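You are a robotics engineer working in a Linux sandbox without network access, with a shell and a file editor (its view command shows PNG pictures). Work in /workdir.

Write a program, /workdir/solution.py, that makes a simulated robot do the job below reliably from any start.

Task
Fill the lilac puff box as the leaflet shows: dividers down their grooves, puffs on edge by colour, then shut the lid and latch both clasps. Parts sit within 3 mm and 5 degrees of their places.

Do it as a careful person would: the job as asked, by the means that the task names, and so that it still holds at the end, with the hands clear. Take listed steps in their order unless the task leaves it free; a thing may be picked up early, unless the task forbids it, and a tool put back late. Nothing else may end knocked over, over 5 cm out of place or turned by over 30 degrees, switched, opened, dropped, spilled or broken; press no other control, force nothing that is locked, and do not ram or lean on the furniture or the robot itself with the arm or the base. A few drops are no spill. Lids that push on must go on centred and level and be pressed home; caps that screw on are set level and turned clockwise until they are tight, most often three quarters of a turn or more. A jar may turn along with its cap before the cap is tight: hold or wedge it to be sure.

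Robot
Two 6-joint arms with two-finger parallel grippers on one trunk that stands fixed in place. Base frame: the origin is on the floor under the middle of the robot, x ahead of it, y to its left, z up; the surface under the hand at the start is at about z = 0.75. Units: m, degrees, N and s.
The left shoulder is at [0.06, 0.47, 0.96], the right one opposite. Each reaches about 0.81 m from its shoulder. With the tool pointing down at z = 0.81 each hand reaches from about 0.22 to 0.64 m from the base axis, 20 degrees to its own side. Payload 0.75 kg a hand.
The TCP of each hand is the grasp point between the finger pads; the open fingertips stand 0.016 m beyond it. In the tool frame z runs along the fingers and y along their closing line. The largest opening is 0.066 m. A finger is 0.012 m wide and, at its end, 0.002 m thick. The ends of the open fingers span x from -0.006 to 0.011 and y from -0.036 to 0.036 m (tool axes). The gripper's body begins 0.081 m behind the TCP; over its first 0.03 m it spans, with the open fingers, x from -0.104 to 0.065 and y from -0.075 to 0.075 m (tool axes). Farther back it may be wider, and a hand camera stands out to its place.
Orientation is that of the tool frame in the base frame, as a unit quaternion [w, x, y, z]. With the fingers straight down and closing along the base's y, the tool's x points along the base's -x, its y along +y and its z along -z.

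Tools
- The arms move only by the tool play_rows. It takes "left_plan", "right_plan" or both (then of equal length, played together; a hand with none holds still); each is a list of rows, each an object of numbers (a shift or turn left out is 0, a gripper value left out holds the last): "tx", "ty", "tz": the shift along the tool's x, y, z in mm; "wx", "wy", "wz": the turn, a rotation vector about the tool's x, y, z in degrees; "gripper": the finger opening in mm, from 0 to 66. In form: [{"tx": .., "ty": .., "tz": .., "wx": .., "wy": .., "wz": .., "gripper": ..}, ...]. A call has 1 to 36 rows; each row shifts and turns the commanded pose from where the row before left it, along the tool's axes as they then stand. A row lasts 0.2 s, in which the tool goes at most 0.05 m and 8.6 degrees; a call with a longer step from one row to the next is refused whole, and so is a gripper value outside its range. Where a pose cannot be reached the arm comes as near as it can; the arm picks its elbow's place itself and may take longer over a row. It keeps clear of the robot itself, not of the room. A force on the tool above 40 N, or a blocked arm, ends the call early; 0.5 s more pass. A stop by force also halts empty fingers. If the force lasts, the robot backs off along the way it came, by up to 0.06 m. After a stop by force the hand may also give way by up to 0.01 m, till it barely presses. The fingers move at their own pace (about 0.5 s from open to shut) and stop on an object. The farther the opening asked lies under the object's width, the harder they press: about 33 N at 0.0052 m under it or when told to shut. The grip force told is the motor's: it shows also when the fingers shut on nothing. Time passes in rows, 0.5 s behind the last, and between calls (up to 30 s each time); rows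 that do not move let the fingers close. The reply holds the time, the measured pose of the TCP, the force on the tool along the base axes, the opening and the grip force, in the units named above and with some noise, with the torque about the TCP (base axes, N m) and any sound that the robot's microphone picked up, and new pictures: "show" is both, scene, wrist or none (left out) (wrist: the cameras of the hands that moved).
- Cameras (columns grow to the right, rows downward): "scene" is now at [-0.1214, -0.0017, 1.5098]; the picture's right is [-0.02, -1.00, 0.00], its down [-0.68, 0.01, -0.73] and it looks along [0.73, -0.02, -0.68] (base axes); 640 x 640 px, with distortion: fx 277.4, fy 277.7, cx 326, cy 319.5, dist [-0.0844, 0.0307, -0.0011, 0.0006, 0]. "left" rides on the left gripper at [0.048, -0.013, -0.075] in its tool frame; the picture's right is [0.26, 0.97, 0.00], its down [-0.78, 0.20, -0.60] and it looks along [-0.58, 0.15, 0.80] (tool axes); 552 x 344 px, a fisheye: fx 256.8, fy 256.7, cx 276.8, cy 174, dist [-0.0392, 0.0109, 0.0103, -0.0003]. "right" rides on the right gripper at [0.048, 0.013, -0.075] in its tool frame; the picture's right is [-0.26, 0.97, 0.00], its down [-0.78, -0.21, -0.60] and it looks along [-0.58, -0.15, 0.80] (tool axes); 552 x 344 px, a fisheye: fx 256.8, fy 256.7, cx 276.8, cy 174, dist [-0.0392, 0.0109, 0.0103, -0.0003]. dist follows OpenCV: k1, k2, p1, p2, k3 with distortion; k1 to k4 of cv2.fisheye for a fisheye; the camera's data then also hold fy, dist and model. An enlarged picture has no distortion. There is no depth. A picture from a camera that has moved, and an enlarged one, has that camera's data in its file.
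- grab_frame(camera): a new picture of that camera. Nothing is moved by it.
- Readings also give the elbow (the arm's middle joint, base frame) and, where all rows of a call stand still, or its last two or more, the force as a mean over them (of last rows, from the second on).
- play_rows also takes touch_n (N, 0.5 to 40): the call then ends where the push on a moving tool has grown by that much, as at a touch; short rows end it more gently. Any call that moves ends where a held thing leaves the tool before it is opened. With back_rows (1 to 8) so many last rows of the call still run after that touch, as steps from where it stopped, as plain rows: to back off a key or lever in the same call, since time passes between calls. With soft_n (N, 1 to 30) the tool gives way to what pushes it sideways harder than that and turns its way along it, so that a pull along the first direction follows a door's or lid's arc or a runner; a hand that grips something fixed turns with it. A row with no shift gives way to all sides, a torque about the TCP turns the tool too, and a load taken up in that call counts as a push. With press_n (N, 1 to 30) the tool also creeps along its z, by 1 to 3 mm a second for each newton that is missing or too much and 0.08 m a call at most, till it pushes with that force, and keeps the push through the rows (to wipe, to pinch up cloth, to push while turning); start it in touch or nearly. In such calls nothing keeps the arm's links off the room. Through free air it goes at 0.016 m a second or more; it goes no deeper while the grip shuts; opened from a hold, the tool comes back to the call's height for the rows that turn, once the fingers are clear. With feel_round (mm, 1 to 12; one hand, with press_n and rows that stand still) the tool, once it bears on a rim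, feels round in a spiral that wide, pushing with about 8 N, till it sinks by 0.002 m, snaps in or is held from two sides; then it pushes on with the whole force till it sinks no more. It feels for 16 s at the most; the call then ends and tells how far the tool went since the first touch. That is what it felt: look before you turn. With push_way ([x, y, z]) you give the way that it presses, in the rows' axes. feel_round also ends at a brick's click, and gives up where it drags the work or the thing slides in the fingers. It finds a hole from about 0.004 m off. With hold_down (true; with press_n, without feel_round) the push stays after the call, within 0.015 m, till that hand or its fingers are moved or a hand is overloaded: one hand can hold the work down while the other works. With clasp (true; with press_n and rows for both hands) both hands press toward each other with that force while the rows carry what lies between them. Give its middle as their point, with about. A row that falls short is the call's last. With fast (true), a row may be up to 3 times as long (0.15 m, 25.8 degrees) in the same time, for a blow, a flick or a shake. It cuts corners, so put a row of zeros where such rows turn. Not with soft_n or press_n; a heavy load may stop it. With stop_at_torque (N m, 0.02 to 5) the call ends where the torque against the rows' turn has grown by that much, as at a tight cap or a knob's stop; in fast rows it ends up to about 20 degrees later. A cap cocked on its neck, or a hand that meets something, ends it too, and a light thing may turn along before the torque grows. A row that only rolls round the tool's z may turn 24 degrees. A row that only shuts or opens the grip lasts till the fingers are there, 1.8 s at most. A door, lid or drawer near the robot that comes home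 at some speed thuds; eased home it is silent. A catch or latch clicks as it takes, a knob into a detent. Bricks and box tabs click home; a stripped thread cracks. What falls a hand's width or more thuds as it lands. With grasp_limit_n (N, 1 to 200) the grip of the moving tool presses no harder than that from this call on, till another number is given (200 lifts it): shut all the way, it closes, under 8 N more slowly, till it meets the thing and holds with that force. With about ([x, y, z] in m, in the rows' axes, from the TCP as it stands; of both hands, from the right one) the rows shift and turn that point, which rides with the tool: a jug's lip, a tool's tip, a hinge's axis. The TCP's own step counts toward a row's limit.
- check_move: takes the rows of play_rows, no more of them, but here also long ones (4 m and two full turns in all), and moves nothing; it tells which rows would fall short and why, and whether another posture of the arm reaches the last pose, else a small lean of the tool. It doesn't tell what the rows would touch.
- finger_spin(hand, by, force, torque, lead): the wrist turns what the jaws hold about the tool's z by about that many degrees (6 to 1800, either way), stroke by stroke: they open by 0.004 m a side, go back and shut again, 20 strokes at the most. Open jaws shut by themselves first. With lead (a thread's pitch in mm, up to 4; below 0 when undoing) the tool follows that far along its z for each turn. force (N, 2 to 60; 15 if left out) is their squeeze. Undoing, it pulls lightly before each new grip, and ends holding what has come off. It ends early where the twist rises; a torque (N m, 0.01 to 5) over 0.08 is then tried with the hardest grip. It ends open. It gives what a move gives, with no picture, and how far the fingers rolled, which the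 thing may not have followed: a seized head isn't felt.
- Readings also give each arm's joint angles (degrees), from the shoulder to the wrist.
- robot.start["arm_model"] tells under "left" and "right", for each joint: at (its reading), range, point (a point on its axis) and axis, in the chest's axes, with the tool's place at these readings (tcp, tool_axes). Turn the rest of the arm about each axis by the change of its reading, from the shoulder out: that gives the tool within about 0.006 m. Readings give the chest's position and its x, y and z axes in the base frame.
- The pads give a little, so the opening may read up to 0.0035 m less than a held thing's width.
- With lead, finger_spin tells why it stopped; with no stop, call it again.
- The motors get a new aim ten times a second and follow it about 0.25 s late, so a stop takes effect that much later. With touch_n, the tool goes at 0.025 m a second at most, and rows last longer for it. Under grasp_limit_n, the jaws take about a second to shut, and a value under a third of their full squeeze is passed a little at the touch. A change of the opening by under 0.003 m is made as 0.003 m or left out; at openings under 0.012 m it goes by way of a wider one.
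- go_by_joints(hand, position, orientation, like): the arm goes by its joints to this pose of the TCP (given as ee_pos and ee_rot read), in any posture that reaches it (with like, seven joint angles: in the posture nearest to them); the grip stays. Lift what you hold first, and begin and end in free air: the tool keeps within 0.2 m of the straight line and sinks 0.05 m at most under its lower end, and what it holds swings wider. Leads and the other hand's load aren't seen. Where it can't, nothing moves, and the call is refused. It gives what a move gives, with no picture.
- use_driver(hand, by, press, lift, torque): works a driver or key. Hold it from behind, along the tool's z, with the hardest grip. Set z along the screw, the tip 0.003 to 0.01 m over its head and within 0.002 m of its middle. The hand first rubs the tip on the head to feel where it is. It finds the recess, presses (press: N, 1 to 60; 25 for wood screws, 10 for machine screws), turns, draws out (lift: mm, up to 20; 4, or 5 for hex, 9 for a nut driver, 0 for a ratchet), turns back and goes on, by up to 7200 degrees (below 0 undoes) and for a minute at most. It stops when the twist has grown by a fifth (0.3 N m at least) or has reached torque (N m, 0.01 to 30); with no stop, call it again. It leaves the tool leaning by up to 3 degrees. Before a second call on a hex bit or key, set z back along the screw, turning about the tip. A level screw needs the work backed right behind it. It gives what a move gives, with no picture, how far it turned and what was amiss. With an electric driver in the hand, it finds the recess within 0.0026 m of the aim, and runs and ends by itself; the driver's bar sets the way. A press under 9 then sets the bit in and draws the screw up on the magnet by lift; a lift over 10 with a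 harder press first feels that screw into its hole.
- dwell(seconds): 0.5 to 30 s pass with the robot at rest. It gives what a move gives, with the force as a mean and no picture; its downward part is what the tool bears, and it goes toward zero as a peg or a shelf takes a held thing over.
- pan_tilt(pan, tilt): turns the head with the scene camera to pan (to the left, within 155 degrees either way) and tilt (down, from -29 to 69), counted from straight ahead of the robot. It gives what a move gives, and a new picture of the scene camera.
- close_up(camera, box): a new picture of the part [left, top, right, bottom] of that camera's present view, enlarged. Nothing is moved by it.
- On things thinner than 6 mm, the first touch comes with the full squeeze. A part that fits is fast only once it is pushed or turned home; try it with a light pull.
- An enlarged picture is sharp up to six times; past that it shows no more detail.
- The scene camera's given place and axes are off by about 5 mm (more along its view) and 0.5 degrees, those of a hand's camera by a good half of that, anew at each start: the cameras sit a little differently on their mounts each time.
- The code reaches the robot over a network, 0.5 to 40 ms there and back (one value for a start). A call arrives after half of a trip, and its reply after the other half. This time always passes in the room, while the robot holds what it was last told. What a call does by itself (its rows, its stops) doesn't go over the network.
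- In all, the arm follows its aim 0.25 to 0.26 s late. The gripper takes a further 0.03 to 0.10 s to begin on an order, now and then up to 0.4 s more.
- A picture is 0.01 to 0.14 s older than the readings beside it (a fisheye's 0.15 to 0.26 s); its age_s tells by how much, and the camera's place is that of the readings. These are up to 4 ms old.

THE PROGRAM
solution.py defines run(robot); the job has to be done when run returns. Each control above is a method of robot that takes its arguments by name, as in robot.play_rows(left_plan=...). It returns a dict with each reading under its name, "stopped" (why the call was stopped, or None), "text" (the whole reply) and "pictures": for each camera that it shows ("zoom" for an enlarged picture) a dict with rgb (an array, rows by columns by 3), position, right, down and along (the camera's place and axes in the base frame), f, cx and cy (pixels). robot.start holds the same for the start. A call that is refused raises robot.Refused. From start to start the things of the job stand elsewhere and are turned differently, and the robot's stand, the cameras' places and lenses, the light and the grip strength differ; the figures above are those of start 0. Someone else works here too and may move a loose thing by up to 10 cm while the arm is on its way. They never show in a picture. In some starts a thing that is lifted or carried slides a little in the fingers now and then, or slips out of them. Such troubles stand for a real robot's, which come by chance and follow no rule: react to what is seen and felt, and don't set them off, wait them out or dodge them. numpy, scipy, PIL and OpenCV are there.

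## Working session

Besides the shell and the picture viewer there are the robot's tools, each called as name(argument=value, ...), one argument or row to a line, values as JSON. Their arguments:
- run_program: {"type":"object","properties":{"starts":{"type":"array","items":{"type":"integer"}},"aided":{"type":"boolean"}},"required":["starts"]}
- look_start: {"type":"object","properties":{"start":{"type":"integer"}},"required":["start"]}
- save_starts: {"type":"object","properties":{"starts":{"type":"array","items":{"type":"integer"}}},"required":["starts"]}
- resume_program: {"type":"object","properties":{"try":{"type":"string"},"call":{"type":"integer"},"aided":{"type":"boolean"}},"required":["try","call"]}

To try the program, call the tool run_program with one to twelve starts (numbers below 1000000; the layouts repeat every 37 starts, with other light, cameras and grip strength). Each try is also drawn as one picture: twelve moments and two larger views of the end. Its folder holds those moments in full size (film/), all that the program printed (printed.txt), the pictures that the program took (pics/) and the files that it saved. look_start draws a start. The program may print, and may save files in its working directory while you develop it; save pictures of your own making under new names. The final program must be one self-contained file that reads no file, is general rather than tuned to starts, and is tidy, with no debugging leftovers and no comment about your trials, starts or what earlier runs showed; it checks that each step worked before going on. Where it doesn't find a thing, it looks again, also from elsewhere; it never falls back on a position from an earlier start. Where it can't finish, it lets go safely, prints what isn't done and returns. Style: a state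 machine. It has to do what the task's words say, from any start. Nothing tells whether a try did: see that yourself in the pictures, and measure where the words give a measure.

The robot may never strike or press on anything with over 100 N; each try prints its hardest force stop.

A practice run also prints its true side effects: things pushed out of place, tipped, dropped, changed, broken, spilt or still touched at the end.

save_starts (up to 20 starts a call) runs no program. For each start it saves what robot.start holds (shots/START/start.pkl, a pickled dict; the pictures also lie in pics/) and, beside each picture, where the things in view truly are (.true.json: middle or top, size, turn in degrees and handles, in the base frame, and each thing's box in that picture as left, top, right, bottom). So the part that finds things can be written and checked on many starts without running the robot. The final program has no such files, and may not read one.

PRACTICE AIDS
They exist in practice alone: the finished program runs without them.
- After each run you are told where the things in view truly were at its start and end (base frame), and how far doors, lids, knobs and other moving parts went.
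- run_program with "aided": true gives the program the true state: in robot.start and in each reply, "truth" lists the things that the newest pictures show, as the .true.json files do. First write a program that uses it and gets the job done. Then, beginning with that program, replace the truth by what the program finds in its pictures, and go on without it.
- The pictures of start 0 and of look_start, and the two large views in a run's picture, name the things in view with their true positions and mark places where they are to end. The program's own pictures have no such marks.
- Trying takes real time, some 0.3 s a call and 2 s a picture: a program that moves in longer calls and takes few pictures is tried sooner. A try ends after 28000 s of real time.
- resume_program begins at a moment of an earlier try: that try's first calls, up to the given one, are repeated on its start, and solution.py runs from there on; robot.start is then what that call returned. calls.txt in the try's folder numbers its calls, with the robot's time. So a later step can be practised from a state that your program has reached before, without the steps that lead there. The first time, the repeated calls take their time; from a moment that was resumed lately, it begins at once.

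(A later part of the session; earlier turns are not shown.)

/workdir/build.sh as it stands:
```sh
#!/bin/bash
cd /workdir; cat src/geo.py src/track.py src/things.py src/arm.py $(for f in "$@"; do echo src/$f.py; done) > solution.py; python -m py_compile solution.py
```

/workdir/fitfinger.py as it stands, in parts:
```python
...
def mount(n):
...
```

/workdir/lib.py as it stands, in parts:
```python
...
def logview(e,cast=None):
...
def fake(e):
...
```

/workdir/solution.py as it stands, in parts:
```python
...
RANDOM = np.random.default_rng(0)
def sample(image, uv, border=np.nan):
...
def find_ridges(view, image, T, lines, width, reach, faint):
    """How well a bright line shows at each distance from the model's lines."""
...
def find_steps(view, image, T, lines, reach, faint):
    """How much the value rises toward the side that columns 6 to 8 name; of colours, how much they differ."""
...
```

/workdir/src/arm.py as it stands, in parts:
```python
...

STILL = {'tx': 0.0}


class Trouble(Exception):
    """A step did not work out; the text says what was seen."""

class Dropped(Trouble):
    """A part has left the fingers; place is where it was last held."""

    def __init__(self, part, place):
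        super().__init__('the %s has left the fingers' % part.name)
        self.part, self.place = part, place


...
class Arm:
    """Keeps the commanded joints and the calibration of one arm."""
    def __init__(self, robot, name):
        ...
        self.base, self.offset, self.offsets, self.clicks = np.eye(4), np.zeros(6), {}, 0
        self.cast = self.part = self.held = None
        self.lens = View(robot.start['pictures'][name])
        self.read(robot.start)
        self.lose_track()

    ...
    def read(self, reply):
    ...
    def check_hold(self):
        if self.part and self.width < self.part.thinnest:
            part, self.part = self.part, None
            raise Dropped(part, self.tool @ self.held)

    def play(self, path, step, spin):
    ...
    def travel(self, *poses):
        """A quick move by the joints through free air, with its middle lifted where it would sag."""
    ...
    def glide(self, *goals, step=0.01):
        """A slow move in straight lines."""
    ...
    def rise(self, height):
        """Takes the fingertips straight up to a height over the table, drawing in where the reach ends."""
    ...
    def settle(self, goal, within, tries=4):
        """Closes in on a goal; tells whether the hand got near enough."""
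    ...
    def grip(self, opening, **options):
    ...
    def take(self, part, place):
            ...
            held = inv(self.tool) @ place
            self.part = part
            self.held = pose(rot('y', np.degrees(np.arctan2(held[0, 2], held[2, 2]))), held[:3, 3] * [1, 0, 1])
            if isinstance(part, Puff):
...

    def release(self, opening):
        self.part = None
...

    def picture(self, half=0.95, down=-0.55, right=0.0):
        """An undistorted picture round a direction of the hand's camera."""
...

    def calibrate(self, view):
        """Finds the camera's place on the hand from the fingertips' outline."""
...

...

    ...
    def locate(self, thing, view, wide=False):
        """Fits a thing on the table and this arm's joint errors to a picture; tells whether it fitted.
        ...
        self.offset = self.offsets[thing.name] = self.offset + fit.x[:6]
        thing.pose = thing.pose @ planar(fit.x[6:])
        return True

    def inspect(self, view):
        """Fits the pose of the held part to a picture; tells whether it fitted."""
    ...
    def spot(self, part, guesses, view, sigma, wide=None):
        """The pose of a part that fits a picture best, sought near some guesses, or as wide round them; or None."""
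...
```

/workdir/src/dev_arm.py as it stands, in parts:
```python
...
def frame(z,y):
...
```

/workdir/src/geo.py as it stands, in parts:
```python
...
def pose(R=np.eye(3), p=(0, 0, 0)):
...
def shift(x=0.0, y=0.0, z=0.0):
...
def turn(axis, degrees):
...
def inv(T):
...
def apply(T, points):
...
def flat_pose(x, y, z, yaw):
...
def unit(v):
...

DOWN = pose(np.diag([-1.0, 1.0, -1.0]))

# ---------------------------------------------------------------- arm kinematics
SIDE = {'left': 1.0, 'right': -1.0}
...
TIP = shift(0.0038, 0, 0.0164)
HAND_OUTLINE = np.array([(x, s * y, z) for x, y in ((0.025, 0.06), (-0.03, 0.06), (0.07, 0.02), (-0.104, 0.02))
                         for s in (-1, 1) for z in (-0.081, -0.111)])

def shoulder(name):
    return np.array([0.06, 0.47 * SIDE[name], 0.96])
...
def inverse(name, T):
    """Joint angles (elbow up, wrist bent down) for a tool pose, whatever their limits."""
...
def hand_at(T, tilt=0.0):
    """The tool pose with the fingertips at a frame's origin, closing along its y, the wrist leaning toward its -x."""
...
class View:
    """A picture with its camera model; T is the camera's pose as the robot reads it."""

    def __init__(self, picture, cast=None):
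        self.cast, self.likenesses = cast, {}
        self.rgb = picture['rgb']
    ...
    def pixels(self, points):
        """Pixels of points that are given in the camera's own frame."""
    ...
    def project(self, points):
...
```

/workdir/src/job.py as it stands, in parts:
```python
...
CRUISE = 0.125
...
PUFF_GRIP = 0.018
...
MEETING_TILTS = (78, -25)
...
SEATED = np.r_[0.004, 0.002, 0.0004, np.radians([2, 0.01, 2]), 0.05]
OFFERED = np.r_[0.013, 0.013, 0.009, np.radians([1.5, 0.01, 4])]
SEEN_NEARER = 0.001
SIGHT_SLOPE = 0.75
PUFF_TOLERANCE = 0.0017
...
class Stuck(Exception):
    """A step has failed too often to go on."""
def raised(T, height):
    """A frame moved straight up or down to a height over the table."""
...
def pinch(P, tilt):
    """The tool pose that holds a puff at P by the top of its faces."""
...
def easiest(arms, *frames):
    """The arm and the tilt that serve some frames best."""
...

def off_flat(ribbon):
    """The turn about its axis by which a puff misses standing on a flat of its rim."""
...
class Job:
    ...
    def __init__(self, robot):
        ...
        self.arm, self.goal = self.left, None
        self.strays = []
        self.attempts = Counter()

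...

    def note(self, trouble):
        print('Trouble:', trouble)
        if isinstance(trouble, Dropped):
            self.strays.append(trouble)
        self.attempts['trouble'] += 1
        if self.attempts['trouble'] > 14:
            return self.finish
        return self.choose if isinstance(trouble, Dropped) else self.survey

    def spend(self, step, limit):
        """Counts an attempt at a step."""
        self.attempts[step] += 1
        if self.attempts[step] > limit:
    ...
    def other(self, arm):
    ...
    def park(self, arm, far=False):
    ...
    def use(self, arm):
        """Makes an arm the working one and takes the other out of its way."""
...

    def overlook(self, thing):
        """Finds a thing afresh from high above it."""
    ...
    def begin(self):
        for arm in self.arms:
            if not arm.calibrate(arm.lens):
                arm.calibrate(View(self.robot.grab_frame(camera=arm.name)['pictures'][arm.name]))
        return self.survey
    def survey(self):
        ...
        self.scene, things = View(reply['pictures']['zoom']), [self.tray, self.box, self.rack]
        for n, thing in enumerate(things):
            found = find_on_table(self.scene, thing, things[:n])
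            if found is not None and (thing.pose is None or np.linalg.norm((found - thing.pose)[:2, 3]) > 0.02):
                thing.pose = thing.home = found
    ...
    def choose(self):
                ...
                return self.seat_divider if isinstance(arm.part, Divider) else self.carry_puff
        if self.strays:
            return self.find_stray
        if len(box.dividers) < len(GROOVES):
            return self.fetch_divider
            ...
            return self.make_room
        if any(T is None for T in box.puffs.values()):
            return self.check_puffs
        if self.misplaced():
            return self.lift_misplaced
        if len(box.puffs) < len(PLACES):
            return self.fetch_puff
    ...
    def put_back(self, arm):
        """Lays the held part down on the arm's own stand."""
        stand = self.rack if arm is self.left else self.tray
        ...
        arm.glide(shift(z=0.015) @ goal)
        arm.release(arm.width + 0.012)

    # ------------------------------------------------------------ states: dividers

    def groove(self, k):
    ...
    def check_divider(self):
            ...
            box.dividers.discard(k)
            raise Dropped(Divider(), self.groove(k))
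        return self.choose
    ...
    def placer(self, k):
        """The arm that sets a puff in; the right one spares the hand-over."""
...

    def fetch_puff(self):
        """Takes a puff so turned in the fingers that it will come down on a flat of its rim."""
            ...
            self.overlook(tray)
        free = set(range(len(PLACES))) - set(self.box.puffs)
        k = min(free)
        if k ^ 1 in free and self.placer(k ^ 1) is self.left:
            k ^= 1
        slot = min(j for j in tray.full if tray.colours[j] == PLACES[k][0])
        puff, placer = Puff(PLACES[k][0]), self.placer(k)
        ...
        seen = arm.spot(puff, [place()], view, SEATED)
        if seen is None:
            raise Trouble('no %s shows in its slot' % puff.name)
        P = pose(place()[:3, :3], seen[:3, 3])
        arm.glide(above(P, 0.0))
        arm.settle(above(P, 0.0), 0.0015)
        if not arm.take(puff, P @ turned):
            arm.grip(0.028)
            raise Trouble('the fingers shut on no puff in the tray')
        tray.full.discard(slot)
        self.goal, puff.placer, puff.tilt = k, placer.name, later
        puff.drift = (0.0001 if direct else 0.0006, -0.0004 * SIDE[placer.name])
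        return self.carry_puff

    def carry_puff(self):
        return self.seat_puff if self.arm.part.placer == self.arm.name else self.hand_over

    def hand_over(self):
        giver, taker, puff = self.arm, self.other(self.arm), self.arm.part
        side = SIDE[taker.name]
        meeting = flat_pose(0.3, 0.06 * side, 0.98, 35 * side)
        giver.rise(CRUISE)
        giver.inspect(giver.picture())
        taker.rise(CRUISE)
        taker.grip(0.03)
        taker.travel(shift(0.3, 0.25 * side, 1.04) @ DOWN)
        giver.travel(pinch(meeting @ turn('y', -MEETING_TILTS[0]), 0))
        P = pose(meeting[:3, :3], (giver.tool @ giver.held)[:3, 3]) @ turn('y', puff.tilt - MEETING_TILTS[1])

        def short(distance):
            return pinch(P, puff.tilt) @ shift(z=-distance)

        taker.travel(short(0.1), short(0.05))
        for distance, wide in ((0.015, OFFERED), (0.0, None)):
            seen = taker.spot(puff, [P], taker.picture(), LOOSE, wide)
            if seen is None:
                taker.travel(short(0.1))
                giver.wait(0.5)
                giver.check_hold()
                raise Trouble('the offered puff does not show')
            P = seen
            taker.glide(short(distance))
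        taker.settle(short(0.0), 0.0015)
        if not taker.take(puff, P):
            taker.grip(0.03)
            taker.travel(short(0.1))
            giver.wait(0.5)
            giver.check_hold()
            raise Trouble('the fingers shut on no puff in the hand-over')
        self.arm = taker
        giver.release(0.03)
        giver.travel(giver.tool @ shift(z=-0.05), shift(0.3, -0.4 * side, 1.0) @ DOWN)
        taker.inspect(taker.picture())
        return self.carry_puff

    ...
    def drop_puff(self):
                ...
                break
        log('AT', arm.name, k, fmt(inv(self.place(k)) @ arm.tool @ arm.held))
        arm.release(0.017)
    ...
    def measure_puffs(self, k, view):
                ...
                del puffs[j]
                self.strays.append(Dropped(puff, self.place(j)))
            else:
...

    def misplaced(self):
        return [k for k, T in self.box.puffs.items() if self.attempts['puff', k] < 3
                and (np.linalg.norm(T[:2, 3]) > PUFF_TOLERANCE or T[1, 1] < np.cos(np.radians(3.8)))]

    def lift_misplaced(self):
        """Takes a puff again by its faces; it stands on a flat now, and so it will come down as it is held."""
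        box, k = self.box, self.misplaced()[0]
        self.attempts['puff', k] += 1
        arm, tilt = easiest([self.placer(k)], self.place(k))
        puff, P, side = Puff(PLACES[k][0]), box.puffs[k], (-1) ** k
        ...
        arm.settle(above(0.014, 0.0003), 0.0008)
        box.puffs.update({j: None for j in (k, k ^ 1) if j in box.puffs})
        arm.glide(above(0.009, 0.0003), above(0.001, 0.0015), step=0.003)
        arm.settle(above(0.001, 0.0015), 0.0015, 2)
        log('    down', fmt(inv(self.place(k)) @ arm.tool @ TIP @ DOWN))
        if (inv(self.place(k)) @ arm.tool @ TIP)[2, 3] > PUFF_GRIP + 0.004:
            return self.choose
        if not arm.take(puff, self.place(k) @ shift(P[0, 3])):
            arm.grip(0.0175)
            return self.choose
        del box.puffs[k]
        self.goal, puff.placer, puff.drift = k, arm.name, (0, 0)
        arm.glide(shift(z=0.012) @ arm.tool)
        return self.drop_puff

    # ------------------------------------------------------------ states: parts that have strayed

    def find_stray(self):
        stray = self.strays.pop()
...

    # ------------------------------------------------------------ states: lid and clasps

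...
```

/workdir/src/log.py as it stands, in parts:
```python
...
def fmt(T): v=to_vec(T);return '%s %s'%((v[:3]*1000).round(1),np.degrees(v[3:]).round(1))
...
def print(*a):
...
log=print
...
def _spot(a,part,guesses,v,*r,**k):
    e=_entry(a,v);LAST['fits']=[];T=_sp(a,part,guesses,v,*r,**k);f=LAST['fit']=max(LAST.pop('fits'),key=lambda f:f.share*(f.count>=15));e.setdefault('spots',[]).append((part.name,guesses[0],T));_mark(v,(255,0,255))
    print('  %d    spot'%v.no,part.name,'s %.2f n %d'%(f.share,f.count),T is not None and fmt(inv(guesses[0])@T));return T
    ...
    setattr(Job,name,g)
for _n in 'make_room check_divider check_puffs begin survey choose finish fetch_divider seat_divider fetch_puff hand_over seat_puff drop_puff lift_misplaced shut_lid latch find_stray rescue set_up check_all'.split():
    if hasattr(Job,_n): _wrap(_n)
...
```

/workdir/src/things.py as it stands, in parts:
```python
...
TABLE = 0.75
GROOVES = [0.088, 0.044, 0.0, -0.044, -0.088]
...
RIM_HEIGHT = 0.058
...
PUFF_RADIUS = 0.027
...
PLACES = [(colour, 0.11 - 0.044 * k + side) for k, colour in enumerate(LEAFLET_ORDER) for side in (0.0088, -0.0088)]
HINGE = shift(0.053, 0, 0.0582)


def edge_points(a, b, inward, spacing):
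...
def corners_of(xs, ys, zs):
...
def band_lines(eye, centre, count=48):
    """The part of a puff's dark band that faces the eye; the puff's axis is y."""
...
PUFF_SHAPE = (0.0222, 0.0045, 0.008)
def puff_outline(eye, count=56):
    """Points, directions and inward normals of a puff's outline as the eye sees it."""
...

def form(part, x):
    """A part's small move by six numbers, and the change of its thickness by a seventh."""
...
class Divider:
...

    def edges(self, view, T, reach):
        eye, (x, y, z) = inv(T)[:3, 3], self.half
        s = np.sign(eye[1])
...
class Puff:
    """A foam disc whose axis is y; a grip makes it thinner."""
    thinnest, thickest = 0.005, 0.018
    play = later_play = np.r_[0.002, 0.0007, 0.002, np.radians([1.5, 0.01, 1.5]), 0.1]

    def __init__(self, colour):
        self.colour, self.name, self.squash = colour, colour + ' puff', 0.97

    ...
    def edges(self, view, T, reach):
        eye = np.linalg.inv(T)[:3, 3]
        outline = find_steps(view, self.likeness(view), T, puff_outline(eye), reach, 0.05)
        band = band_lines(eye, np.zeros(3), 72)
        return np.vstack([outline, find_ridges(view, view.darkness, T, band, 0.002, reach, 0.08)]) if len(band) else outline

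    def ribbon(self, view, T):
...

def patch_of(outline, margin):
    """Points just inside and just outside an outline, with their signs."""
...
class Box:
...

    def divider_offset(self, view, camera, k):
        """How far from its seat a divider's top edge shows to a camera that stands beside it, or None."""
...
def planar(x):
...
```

View /workdir/v/m.png

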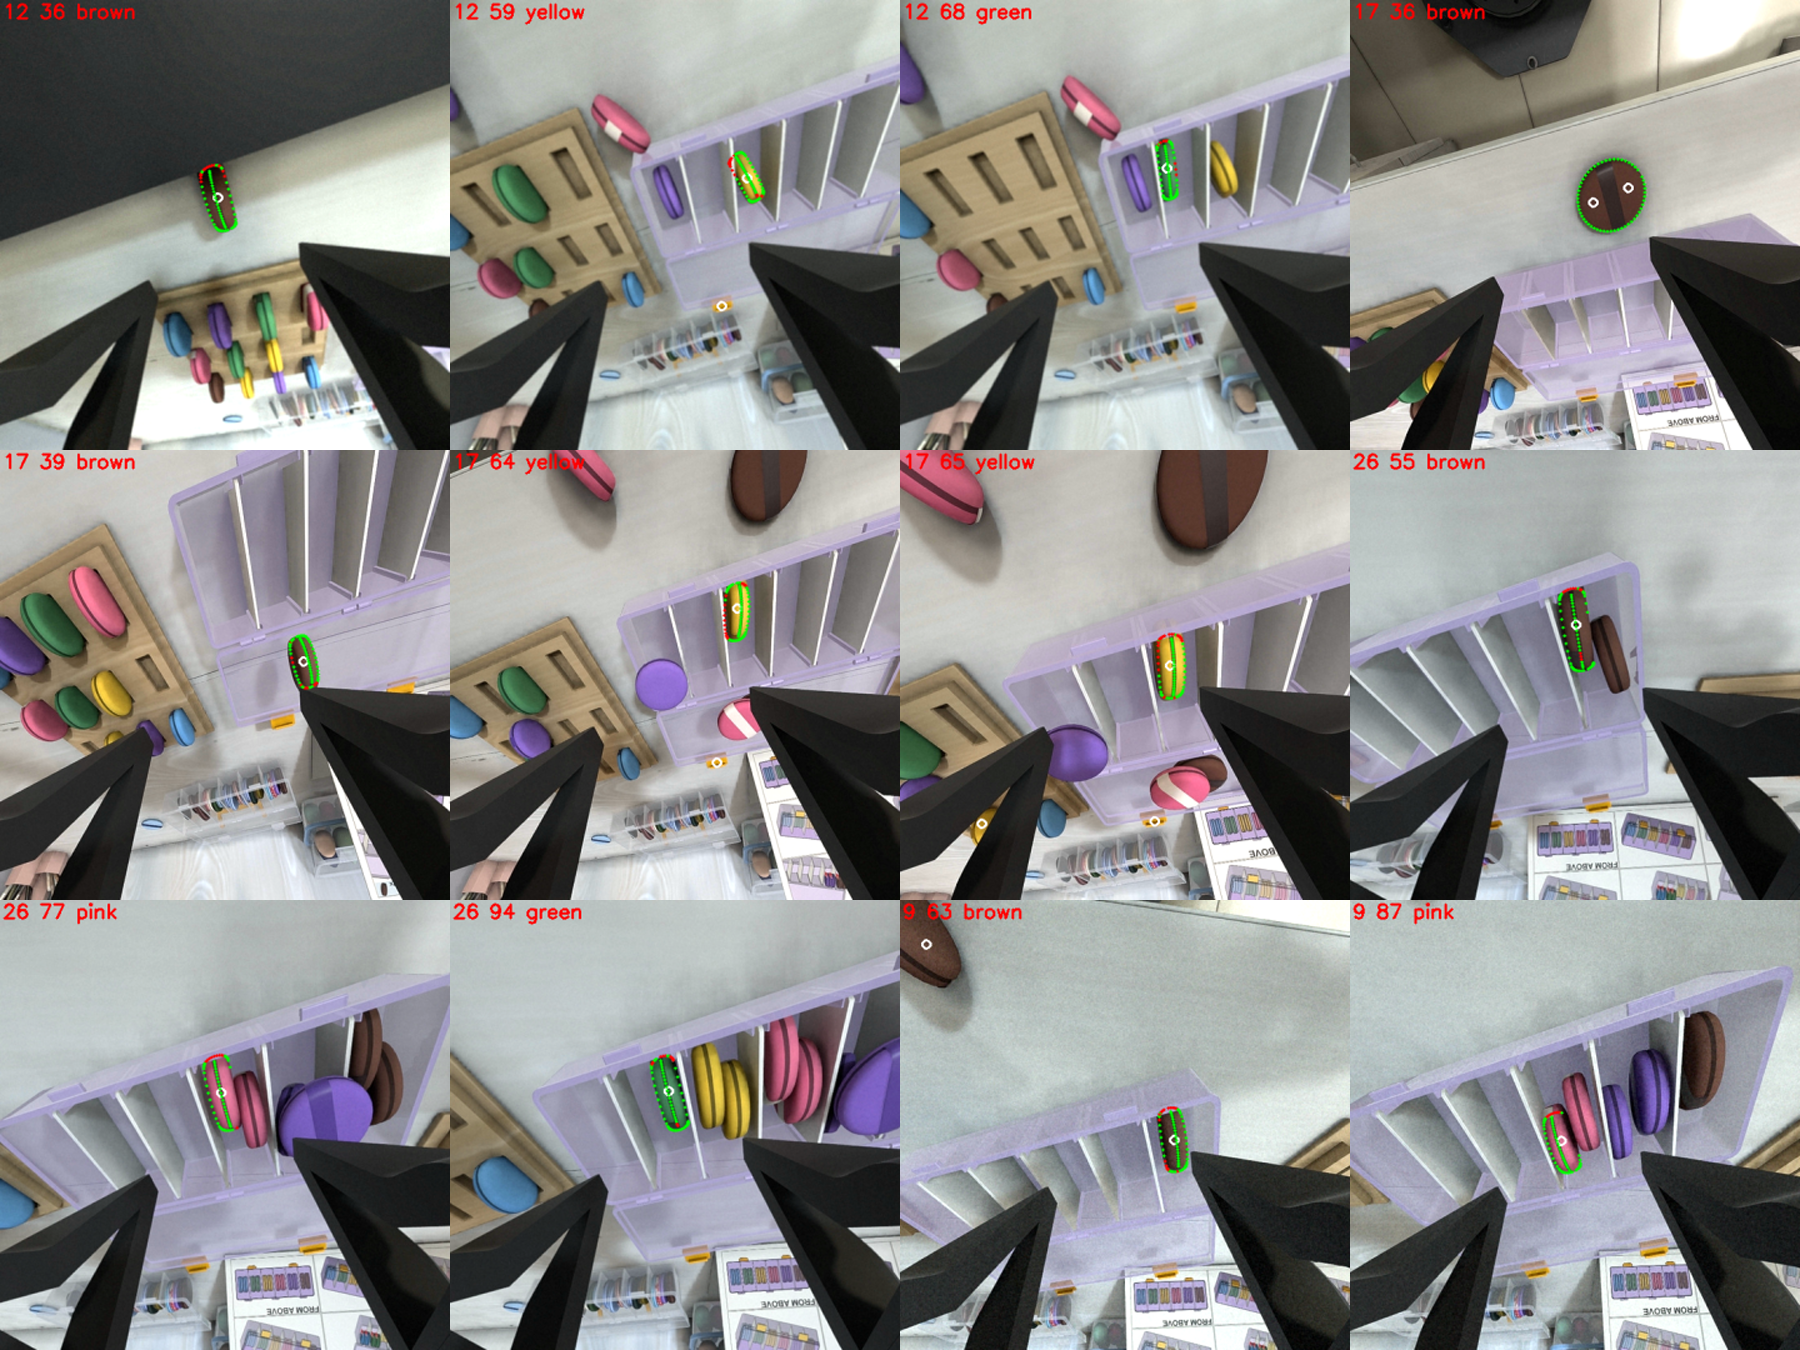

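```bash
cd /workdir && python - <<'EOF'
# ---------------- geo
s=open('src/geo.py').read()
s=s.replace("self.cast, self.likenesses = cast, {}","self.cast, self.likenesses, self.box = cast, {}, None")
s=s.replace('''DOWN = pose(np.diag([-1.0, 1.0, -1.0]))
''','''def apart(A, B):
    """The level distance between two frames."""
    return float(np.linalg.norm((A - B)[:2, 3]))


def gap_to_block(points, half):
    """Signed distances of points from a block round the origin."""
    d = np.abs(points) - half
    return np.linalg.norm(np.maximum(d, 0), axis=-1) + np.minimum(d.max(-1), 0)


DOWN = pose(np.diag([-1.0, 1.0, -1.0]))
''')
s=s.replace('''def shoulder(name):''','''def finger_points(opening):
    """Points on both fingers, in the tool frame."""
    return np.array([(x, s * (opening / 2 + y), TIP[2, 3] - h) for h in 0.06 * np.linspace(0, 1, 9) ** 1.5
                     for x in np.linspace(-0.0012 - 0.354 * h, 0.0088 + 0.189 * h, 4)
                     for y in (0.097 * h - 0.00013, 0.459 * h + 0.0016) for s in (-1, 1)])


def shoulder(name):''')
s=s.replace('''    """A picture with its camera model; T is the camera's pose as the robot reads it."""''','''    """A picture with its camera model; T is the camera's pose as the robot reads it, box the box's pose in it."""''')
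open('src/geo.py','w').write(s)

# ---------------- things
s=open('src/things.py').read()
s=s.replace('''def form(part, x):''','''def in_sight(points, eye):
    """Which points, in the box's frame, are not hidden behind a wall or a divider."""
    inside = np.all(np.abs(points) < (0.049, 0.133, RIM_HEIGHT), 1)
    passing = points + (eye - points) * (RIM_HEIGHT - points[:, 2:]) / (eye[2] - points[:, 2:])
    middle = (np.floor(points[:, 1] / 0.044) + 0.5) * 0.044
    return ~inside | (np.abs(passing[:, 0]) < 0.0462) & (np.abs(passing[:, 1] - middle) < 0.0205)


def form(part, x):''')
s=s.replace('''    thinnest, thickest = 0.005, 0.018
    play = later_play = np.r_[0.002, 0.0007, 0.002, np.radians([1.5, 0.01, 1.5]), 0.1]
''','''    thinnest, thickest = 0.005, 0.018
    play = later_play = np.r_[0.002, 0.0007, 0.002, np.radians([1.5, 0.01, 1.5]), 0.1]
    stances = [turn('z', yaw) @ turn('x', lean) for lean, step in ((0, 30), (30, 45), (60, 72), (90, 360))
               for yaw in range(0, 360 if lean else 180, step)]
''')
s=s.replace('''        outline = find_steps(view, self.likeness(view), T, puff_outline(eye), reach, 0.05)
        band = band_lines(eye, np.zeros(3), 72)
        return np.vstack([outline, find_ridges(view, view.darkness, T, band, 0.002, reach, 0.08)]) if len(band) else outline
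''','''        rows = find_steps(view, self.likeness(view), T, puff_outline(eye), reach, 0.05)
        band = band_lines(eye, np.zeros(3), 72)
        if len(band):
            rows = np.vstack([rows, find_ridges(view, view.darkness, T, band, 0.002, reach, 0.08)])
        if view.box is not None:
            rows = rows[in_sight(apply(inv(view.box) @ T, rows[:, :3]), inv(view.box)[:3, 3])]
        return rows

    def blank(self, view, T):
        """Leaves a known puff of this colour out of all later fits to a picture."""
        if T[2, 3] > 0.04:
            outline = view.pixels(apply(T, 1.03 * puff_outline(inv(T)[:3, 3])[:, :3]))
            cv2.fillConvexPoly(self.likeness(view), np.rint(outline).astype(np.int32), float('nan'))

    def patches(self, view, camera):
        """Frames at a height near the table where patches of this colour and about this size show."""
        coloured = cv2.morphologyEx((self.colouring(view) > 0.62).astype(np.uint8), cv2.MORPH_OPEN, np.ones((3, 3), np.uint8))
        coloured = cv2.morphologyEx(coloured, cv2.MORPH_CLOSE, np.ones((9, 9), np.uint8))
        stats, middles = (a[1:] for a in cv2.connectedComponentsWithStats(coloured)[2:])
        rays = view.rays(middles) @ camera[:3, :3].T
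        depths = (TABLE + 0.04 - camera[2, 3]) / np.minimum(rays[:, 2], -1e-3)
        areas = stats[:, cv2.CC_STAT_AREA] * (depths / view.f[0]) ** 2
        return [pose(p=camera[:3, 3] + d * ray) for d, ray, area in zip(depths, rays, areas) if 0.0002 < area < 0.008 and d < 1.3]

    @staticmethod
    def height(P):
        """How far the middle of a puff at P is above its lowest point."""
        return PUFF_SHAPE[2] + (PUFF_RADIUS - PUFF_SHAPE[2]) * np.hypot(P[0, 1], P[1, 1])

    @staticmethod
    def gap(points):
        flat, round_, half = PUFF_SHAPE
        section = np.stack([np.hypot(points[..., 0], points[..., 2]), points[..., 1]], -1)
        return gap_to_block(section, (flat, half - round_)) - round_

    @staticmethod
    def grips(P, count=1000):
        """Random ways to take a puff at P by its faces or its rim: opening, tool poses and how poorly each holds."""
        axis = P[:3, 1]
        for opening in (0.018, 0.022, 0.028, 0.06, 0.066):
            u, by_rim = RANDOM.uniform(-1, 1, (4, count, 1)), opening > WIDE
            across = np.cos(np.pi * u[0]) * P[:3, 0] + np.sin(np.pi * u[0]) * P[:3, 2] if by_rim else np.sign(u[0]) * axis
            along = downward(across, 45 * u[1])
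            out = (0.0065 + 0.0065 * u[2] if by_rim else 0.0195 + 0.0035 * u[2]) * (along - axis * (along @ axis)[:, None])
            slack = 0.35 * (opening - 2 * (PUFF_RADIUS if by_rim else PUFF_SHAPE[2]))
            poor = 8 + np.sum((out / 0.008) ** 2, 1) if by_rim else u[2, :, 0] ** 2
            yield opening, tool_poses(across, along, P[:3, 3] - out + 0.004 * along + slack * u[3] * across), poor
''')
s=s.replace('''def patch_of(outline, margin):''','''def downward(across, tilts):
    """Directions square to the given ones, tilted away from the steepest."""
    level = unit(np.cross(across, [1e-4, 0, 1]))
    return np.cos(np.radians(tilts)) * np.cross(across, level) + np.sin(np.radians(tilts)) * level


def tool_poses(across, along, tips):
    T = np.tile(np.eye(4), (len(tips), 1, 1))
    T[:, :3] = np.stack([np.cross(across, along), across, along, tips], -1)
    return T @ inv(TIP)


def patch_of(outline, margin):''')
s=s.replace('''HINGE = shift(0.053, 0, 0.0582)
''','''HINGE = shift(0.053, 0, 0.0582)
WIDE = 0.04
''')
s=s.replace('''    def divider_offset(self''','''    def gap(self, points):
        """Signed distances from the open box, its lid, its ribs and its dividers."""
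        def shell(x, floor):
            return np.maximum(gap_to_block(points - (x, 0, 0), (0.0506, 0.135, RIM_HEIGHT)),
                              -gap_to_block(points - (x, 0, 1 + floor), (0.0472, 0.1315, 1)))

        k = np.abs(points[..., 1:2] - GROOVES).argmin(-1)
        near = np.abs(points - np.take(GROOVES, k)[..., None] * (0, 1, 0))
        dividers = np.where(np.isin(k, list(self.dividers)), gap_to_block(near, (0.0465, 0.00115, RIM_HEIGHT)), 1)
        return np.min([shell(0, 0.004), shell(0.106, 0.048), dividers, gap_to_block(near - (0.045, 0, 0), (0.002, 0.004, 0.05))], 0)

    def divider_offset(self''')
s=s.replace('''    def edges(self, view, T, reach):
        plate =''','''    def gap(self, points):
        return np.min([gap_to_block(points, step) for step in self.steps[1:]], 0)

    def edges(self, view, T, reach):
        plate =''')
open('src/things.py','w').write(s)

# ---------------- arm
s=open('src/arm.py').read()
s=s.replace('''class Dropped(Trouble):
    """A part has left the fingers; place is where it was last held."""

    def __init__(self, part, place):
        super().__init__('the %s has left the fingers' % part.name)
''','''class Strayed(Trouble):
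    """A part is not where it should be; place is where it was last known."""

    def __init__(self, part, place, how):
        super().__init__('the %s %s' % (part.name, how))
''')
s=s.replace('''        self.cast = self.part = self.held = None
''','''        self.cast = self.part = self.held = None
        self.by_rim = False
''')
s=s.replace('''        if self.part and self.width < self.part.thinnest:
            part, self.part = self.part, None
            raise Dropped(part, self.tool @ self.held)
''','''        if self.part and self.width < (WIDE if self.by_rim else self.part.thinnest):
            part, self.part = self.part, None
            raise Strayed(part, self.tool @ self.held, 'has left the fingers')
''')
s=s.replace('''            self.part = part
            self.held = pose(rot''','''            self.part, self.by_rim = part, False
            self.held = pose(rot''')
s=s.replace('''    def release(self, opening):''','''    def take_by_rim(self, part, place):
        """Shuts the fingers lightly across a part; its held frame then has x along their closing line."""
        self.grip(0.0, grasp_limit_n=RIM_SQUEEZE)
        if WIDE < self.width < 0.057:
            held = inv(self.tool) @ place
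            axis = unit(held[:3, 1] * [1, 0, 1])
            self.part, self.by_rim = part, True
            self.held = pose(np.column_stack([(0, 1, 0), axis, np.cross((0, 1, 0), axis)]), held[:3, 3] * [1, 0, 1])
        return self.part is not None

    def release(self, opening):''')
s=s.replace('''STILL = {'tx': 0.0}
''','''STILL = {'tx': 0.0}
RIM_SQUEEZE = 10
''')
s=s.replace('''    def calibrate(self, view):''','''    def picture_of(self, T, half):
        x, y, z = (inv(self.tool @ self.mount) @ T)[:3, 3]
        return self.picture(half, *np.clip(np.array([y, x]) / max(z, 0.03), -0.7, 0.7))

    def calibrate(self, view):''')
s=s.replace('''        thing.pose = thing.pose @ planar(fit.x[6:])
''','''        thing.pose = thing.pose @ planar(fit.x[6:])
        if isinstance(thing, Box):
            view.box = fit.T
''')
open('src/arm.py','w').write(s)

# ---------------- job
s=open('src/job.py').read()
s=s.replace('''SEEN_NEARER = 0.001
''','''FALLEN = np.r_[0.003, 0.003, 0.003, np.radians([5, 0.01, 5]), 0.03]
ANYHOW = np.r_[0.015, 0.015, 0.005, np.radians([15, 0.01, 15])]
NEARLY = np.r_[0.008, 0.008, 0.002, np.radians([2, 0.01, 2])]
SEEN_NEARER = 0.001
''')
s=s.replace('''def off_flat(ribbon):''','''def sighted(eye, T, height):
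    """A frame slid along the line of sight to a height over the table."""
    return pose(T[:3, :3], eye + (T[:3, 3] - eye) * (TABLE + height - eye[2]) / (T[2, 3] - eye[2]))


def off_flat(ribbon):''')
s=s.replace('''        self.strays = []
        self.attempts''','''        self.strays, self.first_scene = [], None
        self.attempts''')
old=s[s.index("    def note(self, trouble):"):s.index("    def spend(self")]
s=s.replace(old,'''    def note(self, trouble):
        print('Trouble:', trouble)
        self.attempts['trouble'] += 1
        if self.attempts['trouble'] > 20:
            return self.finish
        if not isinstance(trouble, Strayed):
            return self.survey
        self.strays.append(trouble)
        self.doubt_puffs(trouble.place, 0.06)
        return self.choose

''')
s=s.replace('''    def overlook(self, thing):''','''    def head_picture(self, turn_no):
        """A picture of the table with both arms out of the way, from one of three angles."""
        for arm in self.arms:
            self.park(arm, far=True)
        pan, tilt = [(0, 52), (8, 47), (-8, 56)][turn_no % 3]
        scene = View(self.robot.pan_tilt(pan=pan, tilt=tilt)['pictures']['scene'])
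        uv = np.clip(scene.project(corners_of((0.2, 0.75), (-0.55, 0.62), (0.78,))), 0, scene.w - 1)
        return View(self.robot.close_up(camera='scene', box=[int(k) for k in (*uv.min(0), *uv.max(0))])['pictures']['zoom'])

    def overlook(self, thing):''')
old=s[s.index("        for arm in self.arms:\n            self.park(arm, far=True)\n        pan, tilt = [(0, 52), (8, 47), (-8, 56)][self.attempts"):s.index("        for n, thing in enumerate(things):")]
s=s.replace(old,'''        scene, things = self.head_picture(self.attempts['trouble']), [self.tray, self.box, self.rack]
        self.first_scene = self.first_scene or scene
''')
s=s.replace("find_on_table(self.scene, thing","find_on_table(scene, thing")
s=s.replace("np.linalg.norm((found - thing.pose)[:2, 3]) > 0.02","apart(found, thing.pose) > 0.02")
s=s.replace('''        if self.strays:
            return self.find_stray
        if len(box.dividers)''','''        if any(T is None for T in box.puffs.values()):
            return self.check_puffs
        if self.strays:
            return self.find_stray
        if len(box.dividers)''')
s=s.replace('''        if any(T is None for T in box.puffs.values()):
            return self.check_puffs
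        if self.misplaced():''','''        if self.misplaced():''')
s=s.replace('''        """Lays the held part down on the arm's own stand."""''','''        """Lays the held part down on the arm's own stand; returns where."""''')
s=s.replace('''        arm.release(arm.width + 0.012)

''','''        arm.release(min(arm.width + 0.014, 0.066))
        return goal @ arm.held

''')
s=s.replace("raise Dropped(Divider(), self.groove(k))","raise Strayed(Divider(), self.groove(k), 'does not show in its groove')")
s=s.replace('''    def fetch_puff(self):''','''    def free_places(self, colour=None):
        """The free places, of one colour if asked, in the order in which they are filled."""
        free = [k for k in range(len(PLACES)) if k not in self.box.puffs and colour in (None, PLACES[k][0])]
        return sorted(free, key=lambda k: (k // 2, k % 2 != (self.placer(k | 1) is self.left)))

    def known_puffs(self):
        """The colours and poses of the puffs that stand in the tray or in the box."""
        tray = self.tray
        known = [(tray.colours and tray.colours[j], tray.pose @ shift(*tray.slots[j])) for j in tray.full]
        return known + [(PLACES[k][0], self.place(k) @ T) for k, T in self.box.puffs.items() if T is not None]

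    def doubt_puffs(self, place, reach):
        self.box.puffs.update({k: None for k in self.box.puffs if apart(self.place(k), place) < reach})

    def fetch_puff(self):''')
s=s.replace('''        free = set(range(len(PLACES))) - set(self.box.puffs)
        k = min(free)
        if k ^ 1 in free and self.placer(k ^ 1) is self.left:
            k ^= 1
''','''        k = self.free_places()[0]
''')
s=s.replace('''        if seen is None:
            raise Trouble('no %s shows in its slot' % puff.name)
''','''        if seen is None:
            tray.full.discard(slot)
            raise Strayed(puff, place(), 'does not show in its slot')
''')
s=s.replace('''        if not arm.take(puff, P @ turned):
            arm.grip(0.028)
            raise Trouble('the fingers shut on no puff in the tray')
        tray.full.discard(slot)
''','''        tray.full.discard(slot)
        if not arm.take(puff, P @ turned):
            arm.grip(0.028)
            raise Strayed(puff, place(), 'was missed by the fingers')
''')
old=s[s.index("    def carry_puff(self):"):s.index("        def short(distance):")]
s=s.replace(old,'''    def carry_puff(self):
        arm = self.arm
        if not arm.by_rim and any(apart(stray.place, self.place(self.goal)) < 0.05 for stray in self.strays):
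            return self.lay_aside
        return self.hand_over if arm.by_rim or arm.part.placer != arm.name else self.seat_puff

    def meeting(self, giver, taker):
        """The tool pose in which a puff is offered, and in that tool's frame the puff as the other hand will hold it."""
        side, tilt = SIDE[taker.name], giver.part.tilt
        if not giver.by_rim:
            place = flat_pose(0.3, 0.06 * side, 0.98, 35 * side)
            offer = pinch(place @ turn('y', -MEETING_TILTS[0]), 0)
            return offer, pose((inv(offer) @ place @ turn('y', tilt - MEETING_TILTS[1]))[:3, :3], giver.held[:3, 3])
        ways = []
        for u in RANDOM.uniform(-1, 1, (6000, 8)):
            held = giver.held @ turn('y', 20 * u[0] + 180 * (u[1] > 0)) @ turn('z', 180 * (u[2] > 0))
            take = hand_at(flat_pose(0.36 + 0.06 * u[3], 0.1 * u[4], 1.0, 90 * u[5]) @ turn('x', 45 * u[6]), 45 * u[7])
            offer = take @ inv(pinch(held, tilt))
            giving, taking = offer[:3, 2], take[:3, 2]
            if giving[1] * side > 0.3 and giving[2] < 0.1 and taking @ (0, side, 1) < -0.7 and giving @ taking < 0.1:
                strain = giver.strain(offer, offer @ shift(z=-0.05)) + taker.strain(take, take @ shift(z=-0.1))
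                rolls = sum(abs(inverse(arm.name, T)[5]) for arm, T in ((giver, offer), (taker, take)))
                ways.append((1000 * strain + rolls + 12 * max(giving @ taking, -0.5) + taking @ offer[:3, 0], offer, held))
        if not ways:
            raise Stuck('the hands find no way to meet')
        return min(ways, key=lambda way: way[0])[1:]

    def hand_over(self):
        giver, taker, puff = self.arm, self.other(self.arm), self.arm.part
        side = SIDE[taker.name]
        giver.rise(CRUISE)
        giver.inspect(giver.picture())
        offer, held = self.meeting(giver, taker)
        taker.rise(CRUISE)
        taker.grip(0.03)
        taker.travel(shift(0.3, 0.25 * side, 1.04) @ DOWN)
        giver.travel(offer)
        P = giver.tool @ held

''')
s=s.replace("        giver.release(0.03)\n","        giver.release(0.066 if giver.by_rim else 0.03)\n")
s=s.replace('''        log('AT', arm.name''','''        if np.linalg.norm((arm.tool @ arm.held - goal() @ arm.held)[:3, 3]) > 0.005:
            self.doubt_puffs(self.place(k), 0.02)
            return self.lay_aside
        log('AT', arm.name''')
s=s.replace("self.strays.append(Dropped(puff, self.place(j)))","self.strays.append(Strayed(puff, self.place(j), 'does not show in its place'))")
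old=s[s.index("    def misplaced(self):"):s.index("    def lift_misplaced")]
s=s.replace(old,'''    def misplaced(self):
        """The puffs to set again; with each time that one was, it may come nearer to the leaflet's limit."""
        return [k for k, T in self.box.puffs.items() if T[1, 1] < np.cos(np.radians(3.8))
                or np.linalg.norm(T[:2, 3]) > min(PUFF_TOLERANCE + 0.0002 * self.attempts['setting puff %d' % k], 0.0027)]

''')
s=s.replace("        self.attempts['puff', k] += 1\n","        self.spend('setting puff %d' % k, 10)\n")
s=s.replace('''        box.puffs.update({j: None for j in (k, k ^ 1) if j in box.puffs})
''','''        self.doubt_puffs(self.place(k), 0.02)
''')
s=s.replace('''        if (inv(self.place(k)) @ arm.tool @ TIP)[2, 3] > PUFF_GRIP + 0.004:
            return self.choose
        if not arm.take(puff, self.place(k) @ shift(P[0, 3])):
            arm.grip(0.0175)
            return self.choose
        del box.puffs[k]
        self.goal, puff.placer, puff.drift = k, arm.name, (0, 0)
''','''        del box.puffs[k]
        blocked = (inv(self.place(k)) @ arm.tool @ TIP)[2, 3] > PUFF_GRIP + 0.004
        if blocked or not arm.take(puff, self.place(k) @ shift(P[0, 3])):
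            arm.grip(0.0175)
            raise Strayed(puff, self.place(k) @ P, 'leaves the fingers no room')
        self.goal, puff.placer, puff.tilt, puff.drift = k, arm.name, tilt, (0, 0)
''')
old=s[s.index("    def find_stray(self):"):s.index("    # ------------------------------------------------------------ states: lid and clasps")]
s=s.replace(old,'''    def lay_aside(self):
        """Puts a puff down for later, since something is in the way in its compartment."""
        puff = self.arm.part
        self.strays.append(Strayed(Puff(puff.colour), self.put_back(self.use(self.arm)), 'was laid aside'))
        return self.choose

    def view_of(self, place, half):
        """A picture of a place, by which the arm also takes its bearings from the nearest thing."""
        thing = min((self.box, self.rack, self.tray), key=lambda thing: apart(thing.pose, place))
        view = self.arm.picture_of(place, half)
        if thing.name in self.arm.offsets:
            self.arm.locate(thing, view)
        return view

    def peer(self, place, height):
        """Takes the hand's camera as nearly straight above a place as the arm allows."""
        arm = self.arm
        inward = unit((shoulder(arm.name) - place[:3, 3]) * [1, 1, 0])
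        ways = []
        for yaw, tilt, short in product(range(-180, 180, 20), (-20, -5, 10), np.arange(0, 0.2, 0.015)):
            R = hand_at(turn('z', yaw), tilt)[:3, :3]
            T = pose(R, raised(place, height)[:3, 3] + short * inward - R @ arm.mount[:3, 3])
            ways.append((1000 * arm.strain(T) + 100 * short + inverse(arm.name, T)[5] ** 2, T))
        arm.travel(min(ways, key=lambda way: way[0])[1])

    def patches(self, part, view, camera, place):
        """Where a part's colour shows in a picture, nearest to a place first; known puffs don't count."""
        for colour, P in self.known_puffs():
            if colour == part.colour:
                part.blank(view, inv(camera) @ P)
        return sorted(part.patches(view, camera), key=lambda T: apart(T, place))

    def find_stray(self):
        """Looks down on where a part was last known, from high up and then from nearer."""
        stray = self.strays[0]
        part = stray.part = Puff(stray.part.colour)
        self.spend('fetching back a ' + part.name, 10)
        for height, half in ((0.29, 0.9), (0.23, 0.6)):
            arm = self.use(min(self.arms, key=lambda arm: apart(pose(p=shoulder(arm.name)), stray.place)))
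            arm.rise(CRUISE)
            arm.grip(0.066)
            self.peer(stray.place, height)
            view, camera = self.view_of(stray.place, half), arm.tool @ arm.mount
            guesses = [sighted(camera[:3, 3], patch @ stance, floor + part.height(stance))
                       for patch in self.patches(part, view, camera, stray.place)[:3]
                       for stance in part.stances for floor in (0.003, 0.02, 0.05)]
            seen = arm.spot(part, guesses, view, FALLEN, ANYHOW)
            log('    stray', seen is not None and fmt(inv(self.box.pose) @ seen), seen is not None and seen[:3, 1])
            if seen is None:
                return self.scan_table
            stray.place = sighted(camera[:3, 3], seen, max(seen[2, 3] - TABLE, part.height(seen)))
        for k in self.free_places(part.colour):
            off = inv(self.place(k)) @ stray.place
            if np.all(np.abs(off[:3, 3]) < (0.012, 0.003, 0.006)) and abs(off[1, 1]) > 0.99 and not self.attempts['setting puff %d' % k]:
                self.attempts['setting puff %d' % k] += 1
                self.box.puffs[k] = None
                self.strays.pop(0)
                return self.choose
        return self.pick_stray

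    def scan_table(self):
        """Seeks a part's colour with the head camera, where there was none at first; other strays come first meanwhile."""
        stray, before = self.strays.pop(0), self.first_scene
        self.strays.append(stray)
        attempt = self.spend('seeking a ' + stray.part.name, 6)
        view = self.head_picture(attempt - 1)
        fresh = [T for T in self.patches(stray.part, view, view.T, stray.place)
                 if apart(T, self.tray.pose) < 0.13 or not sample(stray.part.colouring(before), before.project([[T[:3, 3]]])) > 0.5]
        log('    scan', [fmt(T) for T in fresh])
        stray.place = fresh[(attempt - 1) % len(fresh)] if fresh else shift(*RANDOM.normal(size=2) * 0.05) @ stray.place
        return self.choose

    def room(self, points, place):
        """How far points near a place are from the table and from all that is on it; foam gives a little."""
        gaps = [points[..., 2] - TABLE] + [thing.gap(apply(inv(thing.pose), points))
                                           for thing in (self.box, self.rack, self.tray) if apart(thing.pose, place) < 0.3]
        gaps += [Puff.gap(apply(inv(P), points)) + 0.003 for _, P in self.known_puffs() if apart(P, place) < 0.1]
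        return np.min(gaps, 0)

    def best_grip(self, arm, part, place):
        """The opening and the tool pose that take a part with the most room round the fingers and nothing else between them."""
        def lack(gaps, wanted):
            return np.maximum(wanted - 1000 * gaps.min(1), 0) ** 2

        ways = []
        for opening, poses, poor in part.grips(place):
            steep = poses[:, 2, 2] < -0.65
            poses, poor = poses[steep], poor[steep]
            hand, between = (points @ poses[:, :3, :3].transpose(0, 2, 1) + poses[:, None, :3, 3] for points in (
                np.vstack([finger_points(opening), HAND_OUTLINE]),
                corners_of((0, 0.008), np.arange(-opening / 2, opening / 2, 0.002), (0.015,))))
            cost = poor + 8 * (1 + poses[:, 2, 2]) + 0.5 * lack(part.gap(apply(inv(place), hand)), 3)
            cost += 0.6 * lack(self.room(hand, place), 4) + 30 * (self.room(between, place).min(1) < 0)
            ways += [(cost[n] + 1000 * arm.strain(poses[n], poses[n] @ shift(z=-0.09)) + 0.4 * inverse(arm.name, poses[n])[5] ** 2,
                      opening, poses[n]) for n in np.argsort(cost)[:150]]
        if not ways:
            raise Trouble('no grip fits the %s' % part.name)
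        log('    grip', min(ways, key=lambda way: way[0])[:2], fmt(inv(self.box.pose) @ min(ways, key=lambda way: way[0])[2] @ TIP @ DOWN))
        return min(ways, key=lambda way: way[0])[1:]

    def pick_stray(self):
        stray, arm = self.strays[0], self.arm
        puff, k = stray.part, self.free_places(stray.part.colour)[0]
        opening, goal = self.best_grip(arm, puff, stray.place)
        arm.grip(opening)
        arm.travel(raised(goal @ shift(z=-0.09), max(CRUISE + 0.016, (goal @ shift(z=-0.09))[2, 3] - TABLE)))
        arm.glide(goal @ shift(z=-0.09), goal @ shift(z=-0.035), step=0.02)
        view, camera = self.view_of(stray.place, 0.8), arm.tool @ arm.mount
        self.patches(puff, view, camera, stray.place)
        seen = arm.spot(puff, [stray.place], view, FALLEN, NEARLY)
        if seen is not None:
            way = pose(p=(sighted(camera[:3, 3], seen, stray.place[2, 3] - TABLE) - stray.place)[:3, 3])
            goal, stray.place = way @ goal, way @ stray.place
        arm.settle(goal @ shift(z=-0.035), 0.0015, 2)
        self.doubt_puffs(stray.place, 0.05)
        arm.glide(goal, step=0.006)
        arm.settle(goal, 0.001, 2)
        log('    reached', fmt(inv(goal) @ arm.tool))
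        self.goal, puff.placer, puff.drift = k, self.placer(k).name, (0.0003, 0)
        puff.tilt = easiest([self.placer(k)], self.place(k))[1]
        upright = pose((arm.tool @ DOWN @ turn('y', puff.tilt))[:3, :3], stray.place[:3, 3])
        taken = arm.take_by_rim(puff, stray.place) if opening > WIDE else arm.take(puff, upright)
        log('    width', arm.width)
        if taken:
            self.strays.pop(0)
        else:
            arm.grip(opening)
        arm.glide(arm.tool @ shift(z=-0.06))
        if taken and arm.by_rim:
            arm.rise(CRUISE)
            seen = arm.spot(puff, [arm.tool @ arm.held @ turn('x', a) for a in (0, -20, 20, -40, 40)], arm.picture(), FALLEN)
            arm.held = arm.held if seen is None else inv(arm.tool) @ seen
        return self.choose

''')
open('src/job.py','w').write(s)
s=open('src/log.py').read()
s=s.replace("Dropped","Strayed").replace("find_stray rescue set_up check_all","find_stray scan_table pick_stray lay_aside")
s=s.replace("f=LAST['fit']=max(LAST.pop('fits'),key","fits=LAST.pop('fits')\n    if not fits: print('  %d    spot'%v.no,'no guess');cv2.imwrite('d%03d.jpg'%v.no,v.im);return T\n    f=LAST['fit']=max(fits,key")
open('src/log.py','w').write(s)
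EOF
./build.sh job log && grep -n "Dropped" solution.py; python sim.py 0 0 1 2 | cut -c1-250
cat > t43.py <<'EOF'
# re-measure the puffs of run 035 with and without the hiding model
from t39 import *
R=table(['035*']);out=[];Ls={}
for r in R:
    L=Ls.get(r[0]) or Ls.setdefault(r[0],log(r[0]+'/'));e=L[r[3]];k=r[1];v=logview(e);arm=fake(e);tool=e['tool1'];Arm.tool=property(lambda s:tool)
    place=e['pose']@shift(-0.0008,PLACES[k][1],0.031);row=[]
    for hide in(0,1):
        v.box=e['T'] if hide and e['ok'] else None
        T=arm.spot(Puff(PLACES[k][0]),[place@shift(x) for x in(0,-0.011,0.011)],v,SEATED);row.append((inv(place)@T)[:3,3]*1000)
    out.append(row)
out=np.array(out);T=np.array([r[7] for r in R]);Y=np.array([PLACES[r[1]][1]*1000 for r in R])
for h in(0,1):
    M=out[:,h];D=T-M[:,:2]
    for y,F in((D[:,0],M[:,2]),(D[:,1],Y)):
        c=np.polyfit(F,y,1);print(h,c.round(4).tolist(),'sd %.2f'%np.std(y-np.polyval(c,F)))
EOF
python t43.py
```

```text
0 D4l16 D3l12 D2l12 D1l12 D0l12 p1l4 p0l4 p3l4 p2l4 p5l4 p4l4 p6r18 p7r10 p8r8 p9r8 p10r8 p11r8 LID left (58, -62, -80) 0 LATCH 0 left 10 1 LATCH 1 right 10 1
1 D3l20 D4r20 D3l20 D2l12 D1l12 D0l12 p1l4 p0l4 p3l4 p2l4 p5l4 p4l4 p7l14 p6l8 p8r16 p9r12 p10r8 p11r8 LID left (58, -62, -80) 0 LATCH 0 left 10 1 LATCH 1 right 10 1
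      !! shut_lid/l/dip 8
2 D4l12 D3l12 D2l12 D1l12 D0l12 p1l4 p0l4 p3l4 p2l4 p5l4 p4l4 p7l4 p6l4 p8r10 p9r8 p10r8 p11r8 LID left (58, -62, -80) 0 LATCH 0 left 10 1 LATCH 1 right 10 1
0 [0.7516, 0.228] sd 0.55
0 [0.0047, 0.1939] sd 0.51
1 [0.7782, 0.2315] sd 0.55
1 [0.0047, 0.1945] sd 0.51
```

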